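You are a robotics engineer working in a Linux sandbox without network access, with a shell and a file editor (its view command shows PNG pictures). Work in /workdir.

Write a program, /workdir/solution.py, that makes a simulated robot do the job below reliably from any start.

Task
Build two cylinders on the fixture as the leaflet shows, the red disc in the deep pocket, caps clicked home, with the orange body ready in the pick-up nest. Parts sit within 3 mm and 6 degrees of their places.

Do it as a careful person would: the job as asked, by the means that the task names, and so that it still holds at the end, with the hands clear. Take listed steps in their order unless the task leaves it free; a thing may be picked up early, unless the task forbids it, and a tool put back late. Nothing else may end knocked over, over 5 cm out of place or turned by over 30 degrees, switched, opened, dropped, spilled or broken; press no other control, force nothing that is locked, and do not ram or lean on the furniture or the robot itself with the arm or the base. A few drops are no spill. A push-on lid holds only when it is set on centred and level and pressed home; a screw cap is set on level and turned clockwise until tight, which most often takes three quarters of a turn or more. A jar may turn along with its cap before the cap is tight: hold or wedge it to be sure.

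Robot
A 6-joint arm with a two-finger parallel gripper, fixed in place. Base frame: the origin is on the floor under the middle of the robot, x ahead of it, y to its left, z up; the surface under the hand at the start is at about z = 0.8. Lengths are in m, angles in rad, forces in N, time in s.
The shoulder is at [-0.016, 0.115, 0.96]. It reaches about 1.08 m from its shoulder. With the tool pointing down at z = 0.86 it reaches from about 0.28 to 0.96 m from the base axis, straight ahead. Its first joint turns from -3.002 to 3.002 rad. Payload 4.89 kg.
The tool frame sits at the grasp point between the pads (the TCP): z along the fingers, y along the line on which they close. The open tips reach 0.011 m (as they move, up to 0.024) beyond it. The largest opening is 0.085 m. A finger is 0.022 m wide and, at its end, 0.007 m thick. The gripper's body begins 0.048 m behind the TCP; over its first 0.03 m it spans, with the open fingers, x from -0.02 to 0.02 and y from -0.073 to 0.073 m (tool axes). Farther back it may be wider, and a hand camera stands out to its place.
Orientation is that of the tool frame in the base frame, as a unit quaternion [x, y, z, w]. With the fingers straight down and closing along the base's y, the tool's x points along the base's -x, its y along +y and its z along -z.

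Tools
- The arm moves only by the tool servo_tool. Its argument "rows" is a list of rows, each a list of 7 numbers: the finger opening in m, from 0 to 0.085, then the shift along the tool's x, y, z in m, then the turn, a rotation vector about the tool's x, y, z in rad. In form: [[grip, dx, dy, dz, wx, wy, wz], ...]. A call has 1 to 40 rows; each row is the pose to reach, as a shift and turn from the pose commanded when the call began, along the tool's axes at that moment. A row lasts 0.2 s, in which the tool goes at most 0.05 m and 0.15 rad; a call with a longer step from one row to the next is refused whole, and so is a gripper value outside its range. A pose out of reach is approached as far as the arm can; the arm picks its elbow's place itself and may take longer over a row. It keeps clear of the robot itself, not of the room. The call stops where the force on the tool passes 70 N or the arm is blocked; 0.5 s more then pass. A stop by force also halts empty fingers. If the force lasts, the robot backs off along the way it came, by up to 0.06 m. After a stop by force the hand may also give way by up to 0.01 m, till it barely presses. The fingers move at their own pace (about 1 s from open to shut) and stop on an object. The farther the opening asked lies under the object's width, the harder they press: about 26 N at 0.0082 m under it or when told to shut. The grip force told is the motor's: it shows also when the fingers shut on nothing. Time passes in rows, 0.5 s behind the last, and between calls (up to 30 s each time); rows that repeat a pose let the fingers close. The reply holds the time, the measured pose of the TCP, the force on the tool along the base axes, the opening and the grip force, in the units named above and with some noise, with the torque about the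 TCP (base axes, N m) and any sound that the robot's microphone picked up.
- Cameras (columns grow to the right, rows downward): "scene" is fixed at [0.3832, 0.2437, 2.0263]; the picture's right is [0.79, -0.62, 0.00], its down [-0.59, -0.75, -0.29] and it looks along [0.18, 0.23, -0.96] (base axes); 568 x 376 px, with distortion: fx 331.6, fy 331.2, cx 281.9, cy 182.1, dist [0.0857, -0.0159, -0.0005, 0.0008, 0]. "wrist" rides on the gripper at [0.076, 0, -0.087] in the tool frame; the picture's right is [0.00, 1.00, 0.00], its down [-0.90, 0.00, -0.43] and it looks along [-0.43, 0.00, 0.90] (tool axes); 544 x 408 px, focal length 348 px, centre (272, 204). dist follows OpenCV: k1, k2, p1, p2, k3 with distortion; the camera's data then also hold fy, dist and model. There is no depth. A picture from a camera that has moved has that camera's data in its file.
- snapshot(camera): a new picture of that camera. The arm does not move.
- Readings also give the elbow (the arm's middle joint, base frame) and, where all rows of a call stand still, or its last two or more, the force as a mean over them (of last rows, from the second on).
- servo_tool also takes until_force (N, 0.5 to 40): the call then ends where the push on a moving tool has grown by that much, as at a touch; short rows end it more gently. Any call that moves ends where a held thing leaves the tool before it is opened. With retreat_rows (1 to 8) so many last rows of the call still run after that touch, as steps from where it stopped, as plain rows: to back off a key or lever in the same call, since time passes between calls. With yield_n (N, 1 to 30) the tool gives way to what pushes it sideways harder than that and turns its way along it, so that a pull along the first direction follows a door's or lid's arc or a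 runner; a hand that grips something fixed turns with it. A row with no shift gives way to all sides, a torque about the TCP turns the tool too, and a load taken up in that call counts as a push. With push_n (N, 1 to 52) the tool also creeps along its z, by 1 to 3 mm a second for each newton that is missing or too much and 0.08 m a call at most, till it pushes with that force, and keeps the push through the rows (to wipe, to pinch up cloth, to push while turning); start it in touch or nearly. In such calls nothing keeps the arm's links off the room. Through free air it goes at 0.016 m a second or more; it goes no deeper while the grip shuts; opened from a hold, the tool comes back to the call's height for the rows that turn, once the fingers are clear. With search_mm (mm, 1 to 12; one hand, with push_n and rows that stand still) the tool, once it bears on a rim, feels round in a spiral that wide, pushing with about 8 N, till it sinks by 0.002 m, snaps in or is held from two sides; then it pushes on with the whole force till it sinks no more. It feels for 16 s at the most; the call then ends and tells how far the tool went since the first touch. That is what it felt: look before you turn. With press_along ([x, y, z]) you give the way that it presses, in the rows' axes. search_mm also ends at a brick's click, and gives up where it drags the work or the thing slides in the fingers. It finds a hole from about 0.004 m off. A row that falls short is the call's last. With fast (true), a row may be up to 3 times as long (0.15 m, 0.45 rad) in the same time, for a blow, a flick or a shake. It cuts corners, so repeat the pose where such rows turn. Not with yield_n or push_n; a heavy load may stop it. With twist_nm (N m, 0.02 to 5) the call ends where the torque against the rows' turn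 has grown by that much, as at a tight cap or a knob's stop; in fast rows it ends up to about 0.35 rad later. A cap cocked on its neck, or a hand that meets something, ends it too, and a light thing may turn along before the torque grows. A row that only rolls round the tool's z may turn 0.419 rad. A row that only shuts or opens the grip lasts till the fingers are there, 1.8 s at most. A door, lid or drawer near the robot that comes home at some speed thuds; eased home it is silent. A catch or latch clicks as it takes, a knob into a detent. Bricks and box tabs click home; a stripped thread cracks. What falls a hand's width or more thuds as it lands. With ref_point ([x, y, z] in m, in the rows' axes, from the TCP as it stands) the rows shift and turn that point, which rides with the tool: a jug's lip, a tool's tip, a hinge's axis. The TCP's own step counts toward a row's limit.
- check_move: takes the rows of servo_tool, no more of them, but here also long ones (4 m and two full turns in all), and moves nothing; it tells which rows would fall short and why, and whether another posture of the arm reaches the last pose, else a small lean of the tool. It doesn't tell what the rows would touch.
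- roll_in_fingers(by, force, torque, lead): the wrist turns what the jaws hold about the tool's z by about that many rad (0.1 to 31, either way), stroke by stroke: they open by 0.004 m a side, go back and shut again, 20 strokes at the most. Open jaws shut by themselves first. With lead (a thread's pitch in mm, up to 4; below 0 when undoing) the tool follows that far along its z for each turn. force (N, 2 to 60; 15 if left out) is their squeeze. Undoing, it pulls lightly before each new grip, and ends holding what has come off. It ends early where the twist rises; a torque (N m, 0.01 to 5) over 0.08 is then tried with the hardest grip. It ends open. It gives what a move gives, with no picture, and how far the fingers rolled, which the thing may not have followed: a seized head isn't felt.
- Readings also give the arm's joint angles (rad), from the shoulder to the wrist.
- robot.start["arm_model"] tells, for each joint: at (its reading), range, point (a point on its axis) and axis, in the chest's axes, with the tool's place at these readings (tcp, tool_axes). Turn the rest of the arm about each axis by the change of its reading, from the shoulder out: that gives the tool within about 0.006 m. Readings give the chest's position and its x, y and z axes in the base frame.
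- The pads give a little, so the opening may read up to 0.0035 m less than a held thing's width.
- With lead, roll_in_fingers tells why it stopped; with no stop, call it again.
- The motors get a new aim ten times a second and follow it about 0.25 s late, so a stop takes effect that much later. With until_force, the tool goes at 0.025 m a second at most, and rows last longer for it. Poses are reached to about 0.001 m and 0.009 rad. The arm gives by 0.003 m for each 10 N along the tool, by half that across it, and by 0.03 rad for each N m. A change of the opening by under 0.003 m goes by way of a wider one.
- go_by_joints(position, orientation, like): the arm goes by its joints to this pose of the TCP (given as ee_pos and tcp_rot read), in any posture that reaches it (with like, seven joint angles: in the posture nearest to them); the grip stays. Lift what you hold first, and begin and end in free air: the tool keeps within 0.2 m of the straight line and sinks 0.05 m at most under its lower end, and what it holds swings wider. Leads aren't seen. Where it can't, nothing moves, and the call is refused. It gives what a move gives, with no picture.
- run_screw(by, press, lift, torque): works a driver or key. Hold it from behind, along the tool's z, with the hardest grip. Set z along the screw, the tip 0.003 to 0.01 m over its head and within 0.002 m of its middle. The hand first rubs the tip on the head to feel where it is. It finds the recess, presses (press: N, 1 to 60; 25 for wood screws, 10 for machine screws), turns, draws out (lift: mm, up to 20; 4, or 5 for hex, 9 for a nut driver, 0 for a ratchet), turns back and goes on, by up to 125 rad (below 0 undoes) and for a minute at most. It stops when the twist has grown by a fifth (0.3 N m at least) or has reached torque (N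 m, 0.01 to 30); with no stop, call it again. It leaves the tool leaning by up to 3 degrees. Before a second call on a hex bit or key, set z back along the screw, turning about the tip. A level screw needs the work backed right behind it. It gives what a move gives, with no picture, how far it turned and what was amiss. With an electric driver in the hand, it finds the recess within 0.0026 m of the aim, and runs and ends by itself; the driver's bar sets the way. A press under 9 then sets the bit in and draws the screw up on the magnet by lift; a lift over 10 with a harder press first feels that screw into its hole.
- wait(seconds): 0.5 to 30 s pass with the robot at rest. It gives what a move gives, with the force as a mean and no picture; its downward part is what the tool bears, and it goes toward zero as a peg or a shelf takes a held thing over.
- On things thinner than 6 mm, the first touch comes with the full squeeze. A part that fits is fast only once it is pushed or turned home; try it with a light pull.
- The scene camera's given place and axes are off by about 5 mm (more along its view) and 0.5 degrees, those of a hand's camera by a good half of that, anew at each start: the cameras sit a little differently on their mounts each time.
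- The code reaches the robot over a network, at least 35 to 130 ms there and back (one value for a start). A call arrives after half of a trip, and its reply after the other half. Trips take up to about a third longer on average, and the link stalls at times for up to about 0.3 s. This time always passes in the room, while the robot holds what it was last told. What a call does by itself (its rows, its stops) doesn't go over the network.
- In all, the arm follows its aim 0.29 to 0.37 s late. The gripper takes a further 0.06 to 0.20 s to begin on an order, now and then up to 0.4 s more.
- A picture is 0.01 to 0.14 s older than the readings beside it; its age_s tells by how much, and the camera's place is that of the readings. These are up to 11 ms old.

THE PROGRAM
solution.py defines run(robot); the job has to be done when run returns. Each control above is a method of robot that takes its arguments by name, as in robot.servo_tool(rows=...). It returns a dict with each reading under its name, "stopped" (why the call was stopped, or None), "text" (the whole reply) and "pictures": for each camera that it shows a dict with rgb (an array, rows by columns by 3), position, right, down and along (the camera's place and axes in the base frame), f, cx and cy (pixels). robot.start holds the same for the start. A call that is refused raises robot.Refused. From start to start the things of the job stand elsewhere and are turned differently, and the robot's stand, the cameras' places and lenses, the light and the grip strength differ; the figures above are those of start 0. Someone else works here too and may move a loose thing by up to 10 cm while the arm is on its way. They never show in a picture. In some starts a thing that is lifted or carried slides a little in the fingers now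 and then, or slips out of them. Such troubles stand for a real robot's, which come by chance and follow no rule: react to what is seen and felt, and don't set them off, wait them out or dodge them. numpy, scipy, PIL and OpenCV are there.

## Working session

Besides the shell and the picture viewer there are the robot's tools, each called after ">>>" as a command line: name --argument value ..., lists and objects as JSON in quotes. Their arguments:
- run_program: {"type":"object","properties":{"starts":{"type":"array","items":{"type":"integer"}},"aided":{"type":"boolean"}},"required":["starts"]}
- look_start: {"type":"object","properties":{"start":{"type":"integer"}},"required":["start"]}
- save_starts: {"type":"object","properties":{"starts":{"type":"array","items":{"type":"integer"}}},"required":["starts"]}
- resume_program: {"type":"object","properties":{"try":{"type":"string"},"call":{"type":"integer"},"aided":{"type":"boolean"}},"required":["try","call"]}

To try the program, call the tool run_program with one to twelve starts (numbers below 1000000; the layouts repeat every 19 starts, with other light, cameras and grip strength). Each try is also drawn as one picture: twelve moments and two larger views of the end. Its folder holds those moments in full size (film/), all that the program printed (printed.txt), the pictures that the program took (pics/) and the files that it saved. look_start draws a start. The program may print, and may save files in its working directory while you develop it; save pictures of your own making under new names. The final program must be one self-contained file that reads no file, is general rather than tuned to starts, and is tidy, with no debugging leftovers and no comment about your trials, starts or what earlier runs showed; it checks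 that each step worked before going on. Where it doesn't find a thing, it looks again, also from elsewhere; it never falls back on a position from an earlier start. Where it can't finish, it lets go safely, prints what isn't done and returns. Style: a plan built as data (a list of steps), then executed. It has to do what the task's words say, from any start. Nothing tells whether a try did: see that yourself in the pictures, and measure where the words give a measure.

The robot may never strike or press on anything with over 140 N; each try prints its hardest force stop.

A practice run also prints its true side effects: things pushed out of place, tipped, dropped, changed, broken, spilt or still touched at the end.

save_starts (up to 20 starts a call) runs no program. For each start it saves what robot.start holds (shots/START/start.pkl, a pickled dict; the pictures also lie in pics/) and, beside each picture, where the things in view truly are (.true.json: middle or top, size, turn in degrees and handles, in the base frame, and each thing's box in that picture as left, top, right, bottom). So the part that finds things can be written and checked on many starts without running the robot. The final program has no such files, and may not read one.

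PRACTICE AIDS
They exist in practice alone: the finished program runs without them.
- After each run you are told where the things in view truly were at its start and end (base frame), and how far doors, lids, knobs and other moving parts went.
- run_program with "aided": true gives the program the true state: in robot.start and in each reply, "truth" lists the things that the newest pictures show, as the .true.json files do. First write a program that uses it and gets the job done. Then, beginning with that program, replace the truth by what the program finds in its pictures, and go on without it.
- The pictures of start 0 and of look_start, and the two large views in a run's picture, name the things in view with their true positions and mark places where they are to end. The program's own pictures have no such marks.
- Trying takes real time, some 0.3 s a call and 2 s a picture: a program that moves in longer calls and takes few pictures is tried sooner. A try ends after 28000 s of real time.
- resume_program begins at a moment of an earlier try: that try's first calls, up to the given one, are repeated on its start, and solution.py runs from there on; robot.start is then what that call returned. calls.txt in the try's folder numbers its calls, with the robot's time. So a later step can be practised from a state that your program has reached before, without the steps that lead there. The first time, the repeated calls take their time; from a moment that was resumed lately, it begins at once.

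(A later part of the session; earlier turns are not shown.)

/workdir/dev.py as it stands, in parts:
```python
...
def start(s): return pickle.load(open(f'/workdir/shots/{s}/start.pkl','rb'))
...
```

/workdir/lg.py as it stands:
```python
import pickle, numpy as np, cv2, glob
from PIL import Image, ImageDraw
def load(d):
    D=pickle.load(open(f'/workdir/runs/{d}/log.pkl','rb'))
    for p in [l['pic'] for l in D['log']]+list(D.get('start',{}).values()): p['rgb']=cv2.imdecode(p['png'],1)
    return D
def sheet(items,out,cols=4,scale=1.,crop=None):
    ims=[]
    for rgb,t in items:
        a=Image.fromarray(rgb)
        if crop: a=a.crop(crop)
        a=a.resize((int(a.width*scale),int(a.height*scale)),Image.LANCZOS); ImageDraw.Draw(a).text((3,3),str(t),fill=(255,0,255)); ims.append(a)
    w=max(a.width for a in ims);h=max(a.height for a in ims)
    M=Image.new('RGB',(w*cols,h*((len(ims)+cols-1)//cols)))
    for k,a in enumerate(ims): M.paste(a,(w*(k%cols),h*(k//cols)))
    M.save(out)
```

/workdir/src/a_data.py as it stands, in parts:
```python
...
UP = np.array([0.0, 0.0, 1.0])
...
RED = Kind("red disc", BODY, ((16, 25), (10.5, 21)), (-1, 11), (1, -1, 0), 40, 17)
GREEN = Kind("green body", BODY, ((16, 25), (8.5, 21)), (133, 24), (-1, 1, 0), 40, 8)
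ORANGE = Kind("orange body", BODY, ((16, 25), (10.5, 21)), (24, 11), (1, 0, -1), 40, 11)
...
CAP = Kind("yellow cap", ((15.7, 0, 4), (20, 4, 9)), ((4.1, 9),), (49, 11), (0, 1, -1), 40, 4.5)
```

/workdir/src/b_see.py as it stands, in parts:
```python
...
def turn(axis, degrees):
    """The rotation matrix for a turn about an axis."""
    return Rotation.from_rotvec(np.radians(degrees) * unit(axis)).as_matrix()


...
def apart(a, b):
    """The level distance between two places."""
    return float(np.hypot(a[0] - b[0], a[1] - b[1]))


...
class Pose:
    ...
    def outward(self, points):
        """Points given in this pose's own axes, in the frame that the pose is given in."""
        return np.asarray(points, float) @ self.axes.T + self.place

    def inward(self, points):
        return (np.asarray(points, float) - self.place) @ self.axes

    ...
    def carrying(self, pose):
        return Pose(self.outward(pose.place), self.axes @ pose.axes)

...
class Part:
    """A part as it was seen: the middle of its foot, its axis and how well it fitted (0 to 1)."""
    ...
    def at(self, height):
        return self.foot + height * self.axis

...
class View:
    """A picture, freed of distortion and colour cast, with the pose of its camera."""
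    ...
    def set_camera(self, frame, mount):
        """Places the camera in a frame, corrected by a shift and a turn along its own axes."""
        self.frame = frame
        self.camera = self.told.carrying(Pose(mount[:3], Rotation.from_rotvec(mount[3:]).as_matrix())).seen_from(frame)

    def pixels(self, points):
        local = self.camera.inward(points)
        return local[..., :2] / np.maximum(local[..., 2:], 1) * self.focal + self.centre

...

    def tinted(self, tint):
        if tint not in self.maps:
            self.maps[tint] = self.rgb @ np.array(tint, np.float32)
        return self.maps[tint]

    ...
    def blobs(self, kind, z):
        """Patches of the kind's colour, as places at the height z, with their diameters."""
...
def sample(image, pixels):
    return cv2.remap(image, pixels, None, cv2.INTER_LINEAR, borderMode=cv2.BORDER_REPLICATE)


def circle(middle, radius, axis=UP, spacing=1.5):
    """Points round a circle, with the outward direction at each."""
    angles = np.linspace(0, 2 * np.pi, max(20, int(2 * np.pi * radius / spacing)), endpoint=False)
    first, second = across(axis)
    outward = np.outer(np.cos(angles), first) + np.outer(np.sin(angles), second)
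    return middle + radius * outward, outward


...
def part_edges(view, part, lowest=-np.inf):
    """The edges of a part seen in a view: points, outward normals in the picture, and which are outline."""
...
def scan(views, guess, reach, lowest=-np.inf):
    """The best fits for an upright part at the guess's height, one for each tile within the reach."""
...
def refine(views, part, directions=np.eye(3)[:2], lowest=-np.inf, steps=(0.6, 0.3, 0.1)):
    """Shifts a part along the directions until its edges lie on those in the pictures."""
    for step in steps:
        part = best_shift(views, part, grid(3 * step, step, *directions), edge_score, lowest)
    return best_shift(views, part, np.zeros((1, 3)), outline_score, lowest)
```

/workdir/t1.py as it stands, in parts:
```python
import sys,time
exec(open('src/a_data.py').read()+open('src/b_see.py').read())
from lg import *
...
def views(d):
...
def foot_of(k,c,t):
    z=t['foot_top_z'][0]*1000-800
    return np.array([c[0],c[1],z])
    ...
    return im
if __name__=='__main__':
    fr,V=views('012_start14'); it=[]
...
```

View /workdir/tmp/a.png

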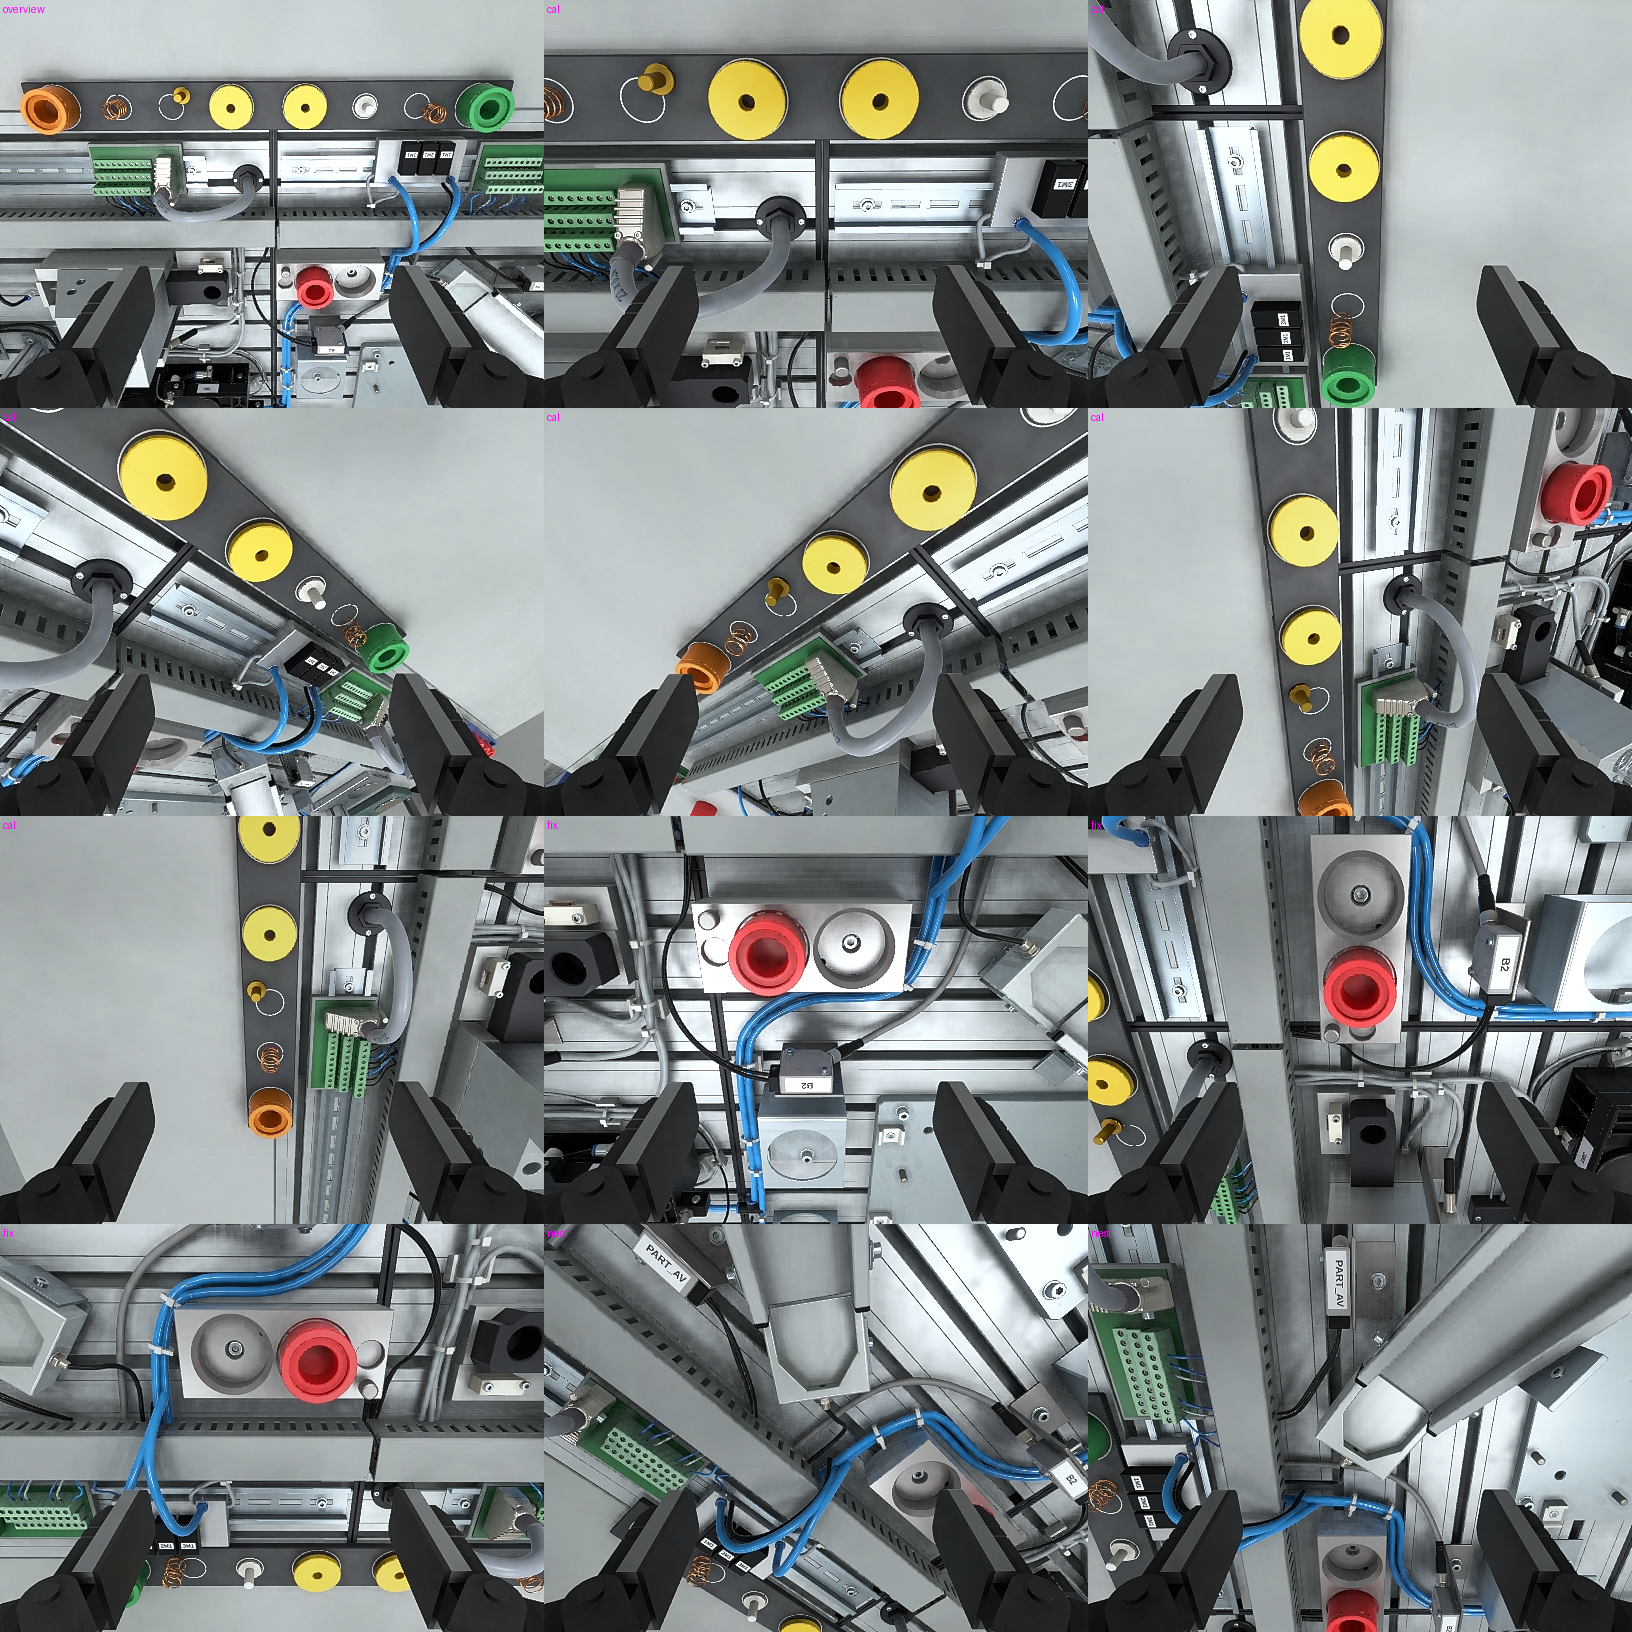

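View /workdir/start0/pics/000_scene.png

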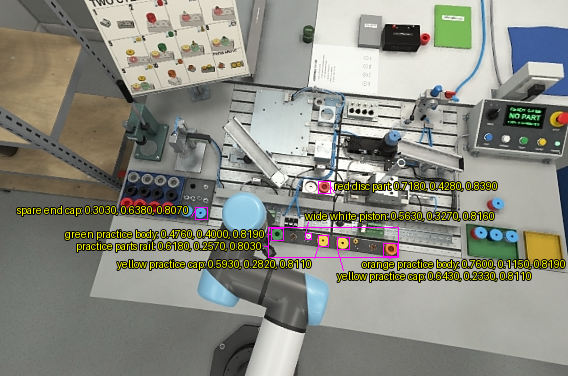

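```bash
cd /workdir; cat > src/c_find.py <<'E'


# ---------------------------------------------------------------- finding the station

def rigid_fit(nominal, seen, z):
    """The level frame at the height z that lays the nominal places best on the seen ones."""
    nominal, seen = (np.array(points)[:, :2] @ (1, 1j) for points in (nominal, seen))
    spin = np.vdot(nominal - nominal.mean(), seen - seen.mean())
    origin = seen.mean() - spin / abs(spin) * nominal.mean()
    return Pose(np.array([origin.real, origin.imag, z]), turn(UP, np.degrees(np.angle(spin))))


def match_station(view, tolerance):
    """The station's frame, from the pattern of coloured parts in a view, or None."""
    pairs = [(index, place) for index, (kind, home) in enumerate(LANDMARKS)
             for place, size in view.blobs(kind, home[2] + kind.height) if 18 < size < 70]
    homes = np.array([home for _, home in LANDMARKS], float)
    best, best_merit = None, 2.0
    for (i, a), (j, b) in combinations(pairs, 2):
        if i == j or abs(apart(a, b) - apart(homes[i], homes[j])) > tolerance:
            continue
        expected = rigid_fit(homes[[i, j]], [a, b], 0).outward(homes)
        nearest = {index: place for index, place in sorted(pairs, key=lambda pair: -apart(pair[1], expected[pair[0]]))
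                   if apart(place, expected[index]) < tolerance}
        merit = sum(1 - 0.3 * apart(place, expected[index]) / tolerance for index, place in nearest.items())
        if merit > best_merit:
            best, best_merit = rigid_fit(homes[list(nearest)], list(nearest.values()), 0), merit
    return view.frame.carrying(best) if best else None


def calibrate(views, parts):
    """How the hand camera sits on its mount, from views of the same upright parts from many sides.

    Returns the mount, the parts at their measured places, and the typical miss in pixels.
    """
    frame, mount = views[0].frame, np.zeros(6)
    tops = np.array([part.at(part.kind.height) for part in parts])
    spread = np.array([4, 4, 4, 0.01, 0.01, 0.01])
    for reach in (15, 3, 0):
        sightings = []
        for view, (index, part) in product(views, enumerate(parts)):
            guess = Part(part.kind, tops[index] - part.kind.height * UP)
            if view.shows(guess):
                found = refine([view], scan([view], guess, reach)[0] if reach else guess)
                if found.fit > 0.55:
                    sightings.append((view, index, view.pixels(found.at(part.kind.height))))

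        def misses(values):
            for view in views:
                view.set_camera(frame, values[:6] * spread)
            places = values[6:].reshape(-1, 3)
            heights = places[:, 2] - [part.at(part.kind.height)[2] for part in parts]
            return np.concatenate([np.ravel([view.pixels(places[index]) - pixel for view, index, pixel in sightings]),
                                   0.2 * values[:6], heights - heights.mean(), 0.01 * (places - tops).ravel()])

        solution = least_squares(misses, np.append(mount / spread, tops), loss="soft_l1", f_scale=0.4)
        miss = np.median(np.abs(misses(solution.x)[:2 * len(sightings)])) if len(sightings) > 12 else np.inf
        mount, tops = solution.x[:6] * spread, solution.x[6:].reshape(-1, 3)
    return mount, [Part(part.kind, top - part.kind.height * UP) for part, top in zip(parts, tops)], miss
E
cat >> src/a_data.py <<'E'

LANDMARKS = ((GREEN, (-201, 0, 7)), (CAP, (-35, 0, 7)), (CAP, (35, 0, 7)), (ORANGE, (201, 0, 7)), (RED, (-50.6, 191.7, 27)))
E
python - <<'E'
s=open('/workdir/src/b_see.py').read()
s=s.replace('''    def tinted(self, tint):''','''    def shows(self, part, share=0.8):
        """Whether at least that share of a part's outline is in the picture and clear of the fingers."""
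        if self.camera.inward(part.middle)[2] < 40:
            return False
        points = part_edges(self, part)[0]
        return sample(self.free, self.pixels(points[None]).astype(np.float32)).mean() >= share

    def tinted(self, tint):''')
open('/workdir/src/b_see.py','w').write(s)
s=open('/workdir/t1.py').read()
s=s.replace("exec(open('src/a_data.py').read()+open('src/b_see.py').read())","import glob\nexec(''.join(open(f).read() for f in sorted(glob.glob('/workdir/src/*.py'))))")
open('/workdir/t1.py','w').write(s)
E
cat > t3.py <<'E'
from t1 import *
import json
BASE=Pose(np.array([0,0,800.]),np.eye(3))
for s in range(19):
    S=pickle.load(open(f'shots/{s}/start.pkl','rb'))
    T=json.load(open(glob.glob(f'shots/{s}/**/*scene.true.json',recursive=True)[0])); T=T['things'] if isinstance(T,dict) else T
    rail=[t for t in T if t['name']=='practice parts rail']
    v=View(S['pictures']['scene'],BASE); t0=time.time(); f=match_station(v,25)
    print(s,[len([b for b in v.blobs(k,20) if 18<b[1]<70]) for k in (GREEN,CAP,ORANGE,RED)],None if f is None else (f.place[:2]-np.array(rail[0]['centre'][:2])*1000,np.degrees(np.arctan2(f.axes[1,0],f.axes[0,0])).round(1)),round(time.time()-t0,2))
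for d in (1,3,7,12,14,16):
    fr,V=views(f'012_start{d}')
    f=match_station(V[0],20); print(d,f.place-fr.place,np.degrees(np.arctan2(f.axes[1,0],f.axes[0,0])).round(2))
    t0=time.time()
    parts=[Part(k,fr.inward(f.outward(h))) for k,h in LANDMARKS]
    m,P,miss=calibrate(V[:7],parts)
    print('  mount',m[:3],np.degrees(m[3:]),'miss',round(miss,2),round(time.time()-t0,1))
    print('  ',[ (p.foot-min([(apart(c,p.foot),i,foot_of(k,c,t)) for i,(k,c,t) in enumerate(V[0].truth) if k is p.kind])[2]).round(1).tolist() for p in P])
E
python t3.py
```

```text
0 [4, 14, 10, 12] (array([-0.79, -8.34]), np.float64(-45.4)) 0.03
1 [5, 12, 11, 12] (array([-2.79, -4.3 ]), np.float64(-44.8)) 0.03Traceback (most recent call last):
  File "/workdir/t3.py", line 9, in <module>
    print(s,[len([b for b in v.blobs(k,20) if 18<b[1]<70]) for k in (GREEN,CAP,ORANGE,RED)],None if f is None else (f.place[:2]-np.array(rail[0]['centre'][:2])*1000,np.degrees(np.arctan2(f.axes[1,0],f.axes[0,0])).round(1)),round(time.time()-t0,2))
                                                                                                                                         ~~~~^^^
IndexError: list index out of range
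```

```bash
cd /workdir; python - <<'E'
s=open('t3.py').read()
s=s.replace("rail=[t for t in T if t['name']=='practice parts rail']","red=[t for t in T if t['name'] in('red disc part','yellow practice cap')]")
s=s.replace("(f.place[:2]-np.array(rail[0]['centre'][:2])*1000,","([f.inward(np.array(t['centre'])*1000)[:2].round().tolist() for t in red],")
open('t3.py','w').write(s)
E
python t3.py
```

```text
0 [4, 14, 10, 12] ([[-57.0, 198.0], [-41.0, 6.0], [29.0, 7.0]], np.float64(-45.4)) 0.04
1 [5, 12, 11, 12] ([[-50.0, 196.0], [-35.0, 5.0], [34.0, 5.0]], np.float64(-44.8)) 0.03
2 [4, 12, 9, 6] ([[-78.0, 200.0], [-62.0, 9.0], [8.0, 8.0]], np.float64(-45.3)) 0.02
3 [3, 12, 13, 6] ([[-84.0, 189.0], [-55.0, -1.0], [15.0, 2.0]], np.float64(-46.6)) 0.02
4 [3, 9, 10, 3] ([[-82.0, 187.0], [-70.0, -5.0], [-0.0, -6.0]], np.float64(-44.4)) 0.02
5 [4, 10, 7, 8] ([[-86.0, 191.0], [-69.0, -1.0], [1.0, 0.0]], np.float64(-45.4)) 0.02
6 [4, 10, 12, 6] ([[-53.0, 195.0], [-37.0, 3.0], [33.0, 5.0]], np.float64(-45.6)) 0.02
7 [4, 11, 8, 6] ([[-72.0, 186.0], [-58.0, -6.0], [12.0, -7.0]], np.float64(-44.6)) 0.02
8 [6, 13, 12, 11] ([[-51.0, 179.0], [-35.0, -13.0], [35.0, -11.0]], np.float64(-45.4)) 0.04
9 [5, 13, 4, 11] ([[-41.0, 196.0], [-27.0, 4.0], [43.0, 4.0]], np.float64(-44.6)) 0.03
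10 [5, 12, 10, 8] ([[-51.0, 193.0], [-36.0, 2.0], [33.0, 2.0]], np.float64(-44.7)) 0.03
11 [4, 12, 8, 11] ([[-37.0, 182.0], [-23.0, -10.0], [47.0, -10.0]], np.float64(-44.9)) 0.03
12 [3, 11, 13, 7] ([[-69.0, 200.0], [-49.0, 10.0], [21.0, 12.0]], np.float64(-47.0)) 0.02
13 [4, 11, 5, 15] ([[-15.0, 198.0], [-0.0, 6.0], [70.0, 7.0]], np.float64(-45.0)) 0.03
14 [4, 11, 9, 6] ([[-99.0, 201.0], [-89.0, 9.0], [-28.0, 9.0]], np.float64(-43.5)) 0.02
15 [4, 11, 11, 3] ([[-54.0, 192.0], [-40.0, 1.0], [30.0, -0.0]], np.float64(-44.8)) 0.02
16 [4, 10, 10, 6] ([[-57.0, 205.0], [-46.0, 14.0], [24.0, 14.0]], np.float64(-45.9)) 0.02
17 [4, 10, 9, 5] ([[-71.0, 193.0], [-56.0, 1.0], [15.0, 1.0]], np.float64(-45.2)) 0.03
18 [3, 9, 14, 3] ([[-85.0, 209.0], [-65.0, 18.0], [5.0, 20.0]], np.float64(-46.3)) 0.02
1 [ 0.06 -2.37  0.  ] -45.04
  mount [ 0.2  -2.62 -2.37] [-0.16  0.12  0.08] miss 0.1 0.8
   [[0.1, 0.3, -0.5], [-0.7, 0.1, -0.6], [-0.1, 0.0, -0.7], [0.1, -0.3, -0.6], [-0.1, 1.0, -0.7]]
3 [-4.26 -0.72  0.  ] -44.39
  mount [-1.54  1.19 -6.61] [-0.13  0.02 -0.23] miss 0.07 0.8
   [[0.4, -0.2, 0.2], [0.1, 0.8, 0.2], [-0.0, 0.2, 0.1], [-0.6, 1.4, 0.2], [-0.8, -0.1, 0.2]]
7 [-4.14 -0.64  0.  ] -44.91
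  mount [-2.01 -0.58  2.46] [-0.05 -0.03 -0.04] miss 0.07 0.8
   [[-0.9, -0.5, -0.1], [-0.2, -0.1, -0.3], [-0.2, 0.7, -0.2], [-0.7, 0.5, -0.2], [-0.8, 0.4, -0.4]]
12 [-0.98 -3.76  0.  ] -45.11
  mount [-1.23  1.08  1.68] [0.21 0.34 0.22] miss 0.06 0.8
   [[-0.7, 0.7, -0.4], [-0.0, -0.4, -0.6], [-0.1, 0.1, -0.8], [0.1, -0.5, -0.6], [0.3, 0.7, -0.7]]
14 [-10.84  -4.32   0.  ] -45.21
  mount [-2.43  6.19  1.32] [-0.07 -0.14  0.06] miss 0.1 0.8
   [[-0.4, -0.5, -0.1], [-0.4, 0.0, -0.3], [-0.3, -0.5, -0.3], [0.1, -1.0, -0.3], [-0.5, 1.0, -0.4]]
16 [-3.6  -5.67  0.  ] -45.46
  mount [ 1.35  3.22 -2.65] [-0.04 -0.09  0.16] miss 0.13 0.8
   [[-1.3, -0.1, -0.3], [-0.3, -0.6, -0.3], [-0.5, -0.2, -0.4], [-1.1, 0.0, -0.4], [-0.5, 0.1, -0.5]]
```

```bash
cd /workdir; cat > t4.py <<'E'
from t1 import *
import json
BASE=Pose(np.array([0,0,800.]),np.eye(3)); it=[]
for s in (14,13,3,18):
    S=pickle.load(open(f'shots/{s}/start.pkl','rb'))
    T=json.load(open(glob.glob(f'shots/{s}/**/*scene.true.json',recursive=True)[0])); T=T['things'] if isinstance(T,dict) else T
    v=View(S['pictures']['scene'],BASE); f=match_station(v,25)
    im=cv2.resize(np.clip(v.rgb,0,255).astype(np.uint8),None,fx=2,fy=2,interpolation=cv2.INTER_CUBIC)
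    for k,h in LANDMARKS: cv2.circle(im,tuple((2*v.pixels(BASE.inward(f.outward(np.add(h,(0,0,k.height)))))).astype(int)),12,(0,255,255),1)
    for t in T:
        if 'centre' in t: cv2.circle(im,tuple((2*v.pixels(BASE.inward(np.array(t['centre'])*1000))).astype(int)),3,(255,0,255),-1)
    it.append((im[200:700,250:1000],s))
sheet(it,'tmp/a.png',2)
E
python t4.py
```

```text
(no output)
```

View /workdir/tmp/a.png

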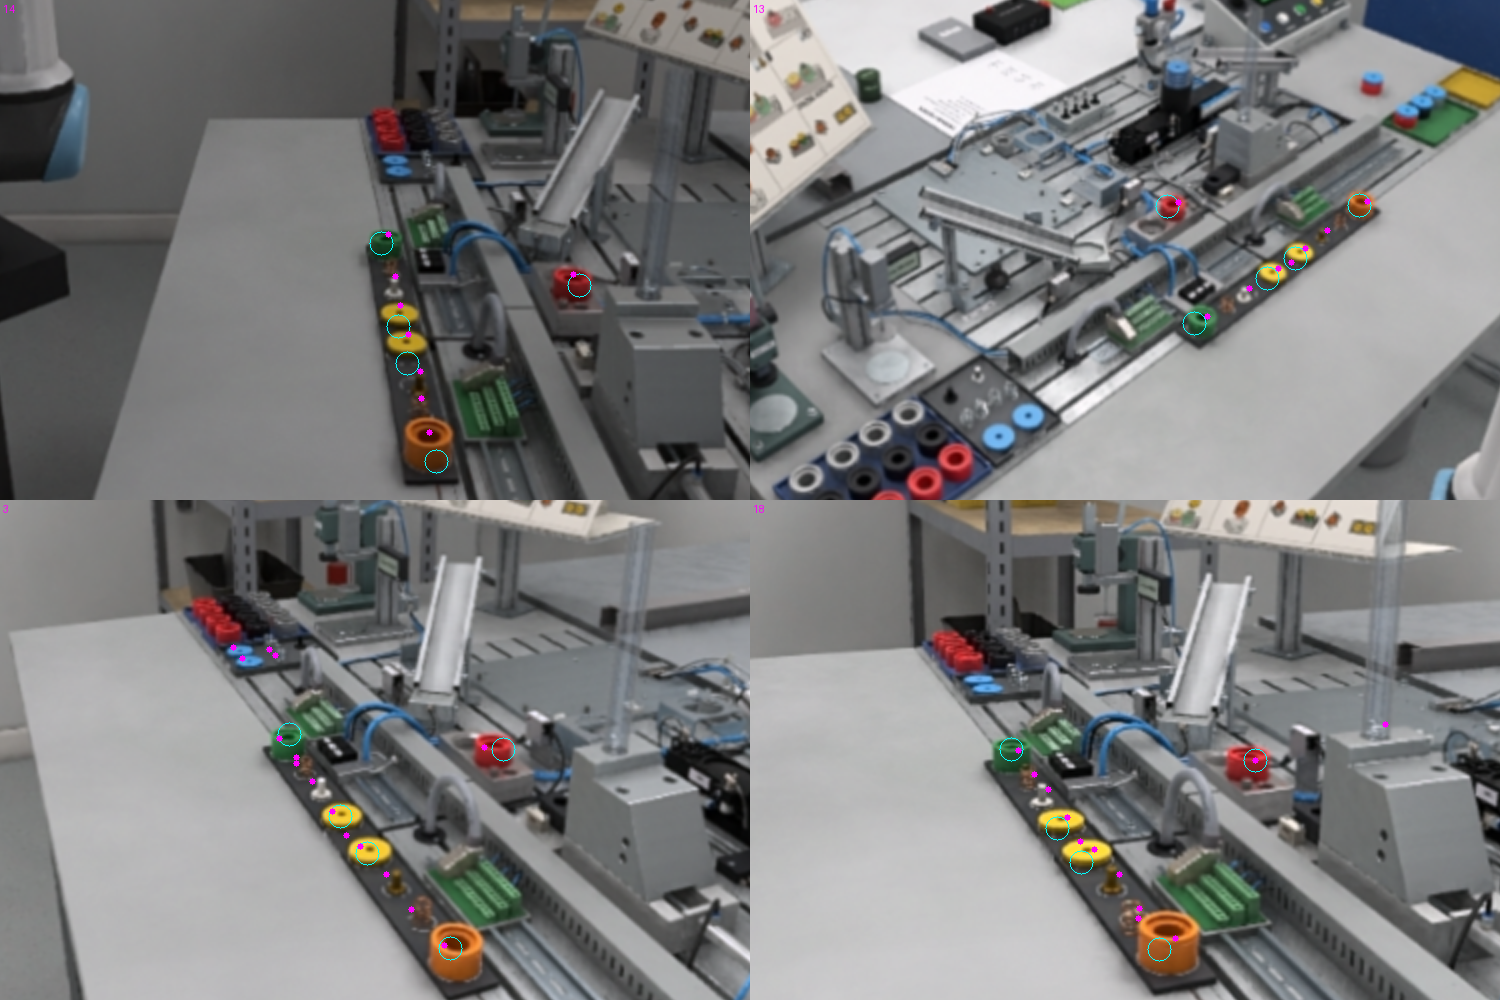

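```bash
cd /workdir; sed -i 's/view.blobs(kind, home\[2\] + kind.height) if/view.blobs(kind, home[2] + kind.height \/ 2) if/' src/c_find.py; cat >> t1.py <<'E'
def calibrated(d):
    fr,V=views(d); f=match_station(V[0],20)
    m,P,miss=calibrate(V[:7],[Part(k,fr.inward(f.outward(h))) for k,h in LANDMARKS])
    for v in V: v.set_camera(fr,m)
    return fr,V,m,P
def ortho(v,c,z,half=(70,40),k=6):
    xs=np.arange(-half[0]*k,half[0]*k)/k+c[0]; ys=c[1]-np.arange(-half[1]*k,half[1]*k)/k
    X,Y=np.meshgrid(xs,ys); P=np.stack([X,Y,np.full_like(X,z)],-1)
    return cv2.remap(v.raw,v.pixels(P).astype(np.float32),None,cv2.INTER_CUBIC)
E
python - <<'E'
s=open('/workdir/t1.py').read()
i=s.index("if __name__"); j=s.index("def calibrated")
open('/workdir/t1.py','w').write(s[:i]+s[j:])
E
cat > t5.py <<'E'
from t1 import *
it=[];it2=[]
for d in (1,14,7):
    fr,V,m,P=calibrated(f'012_start{d}')
    F=[v for v in V if v.tag=='fix']; red=refine(F,P[4],np.eye(3)); print(d,red.foot,red.fit,P[4].foot)
    o=red.foot-(-50.6,191.7,27)
    for v in F+[v for v in V if v.tag=='above 0']:
        c=np.array([-68,192]); im=ortho(v,c+o[:2],30+o[2],(68,34),4)
        T=lambda p:tuple((np.array([(p[0]-c[0]+68)*4,(c[1]-p[1]+34)*4])*16).astype(int))
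        for p in np.concatenate([circle(np.array([-98.2,191.75,0]),23.5,spacing=6)[0],[(x,y,0) for x in(-129,-8) for y in np.linspace(166,217.5,6)],[(x,y,0) for y in(166,217.5) for x in np.linspace(-129,-8,12)]]): cv2.circle(im,T(p),14,(255,0,255),-1,cv2.LINE_AA,4)
        it.append((im,d))
    for v in V:
        if v.tag in('nest','after 8'):
            c=np.array([-218,204]); im=ortho(v,c+o[:2],38.3+o[2],(45,45),6)
            T=lambda p:tuple((np.array([(p[0]-c[0]+45)*6,(c[1]-p[1]+45)*6])*16).astype(int))
            for p in [(-215.0,170.4),(-183.4,213.3),(-231.0,188.1),(-209.0,187.4),(-198.4,202.6),(-204.9,223.4),(-221.8,208.4)]: cv2.circle(im,T(p),24,(255,0,255),-1,cv2.LINE_AA,4)
            it2.append((im,d))
sheet([it[i] for i in (0,4,8,1,5,9,2,6,10,3,7,11)],'tmp/a.png',3); sheet(it2,'tmp/b.png',3)
E
python t5.py
```

```text
1 [-49.93 191.58  26.29] 0.7664405504862467 [-49.63 191.78  26.29]
14 [-50.07 190.61  26.  ] 0.6853953202565511 [-50.07 192.01  26.7 ]
7 [-50.57 191.56  26.17] 0.757823626200358 [-51.07 191.96  26.67]
```

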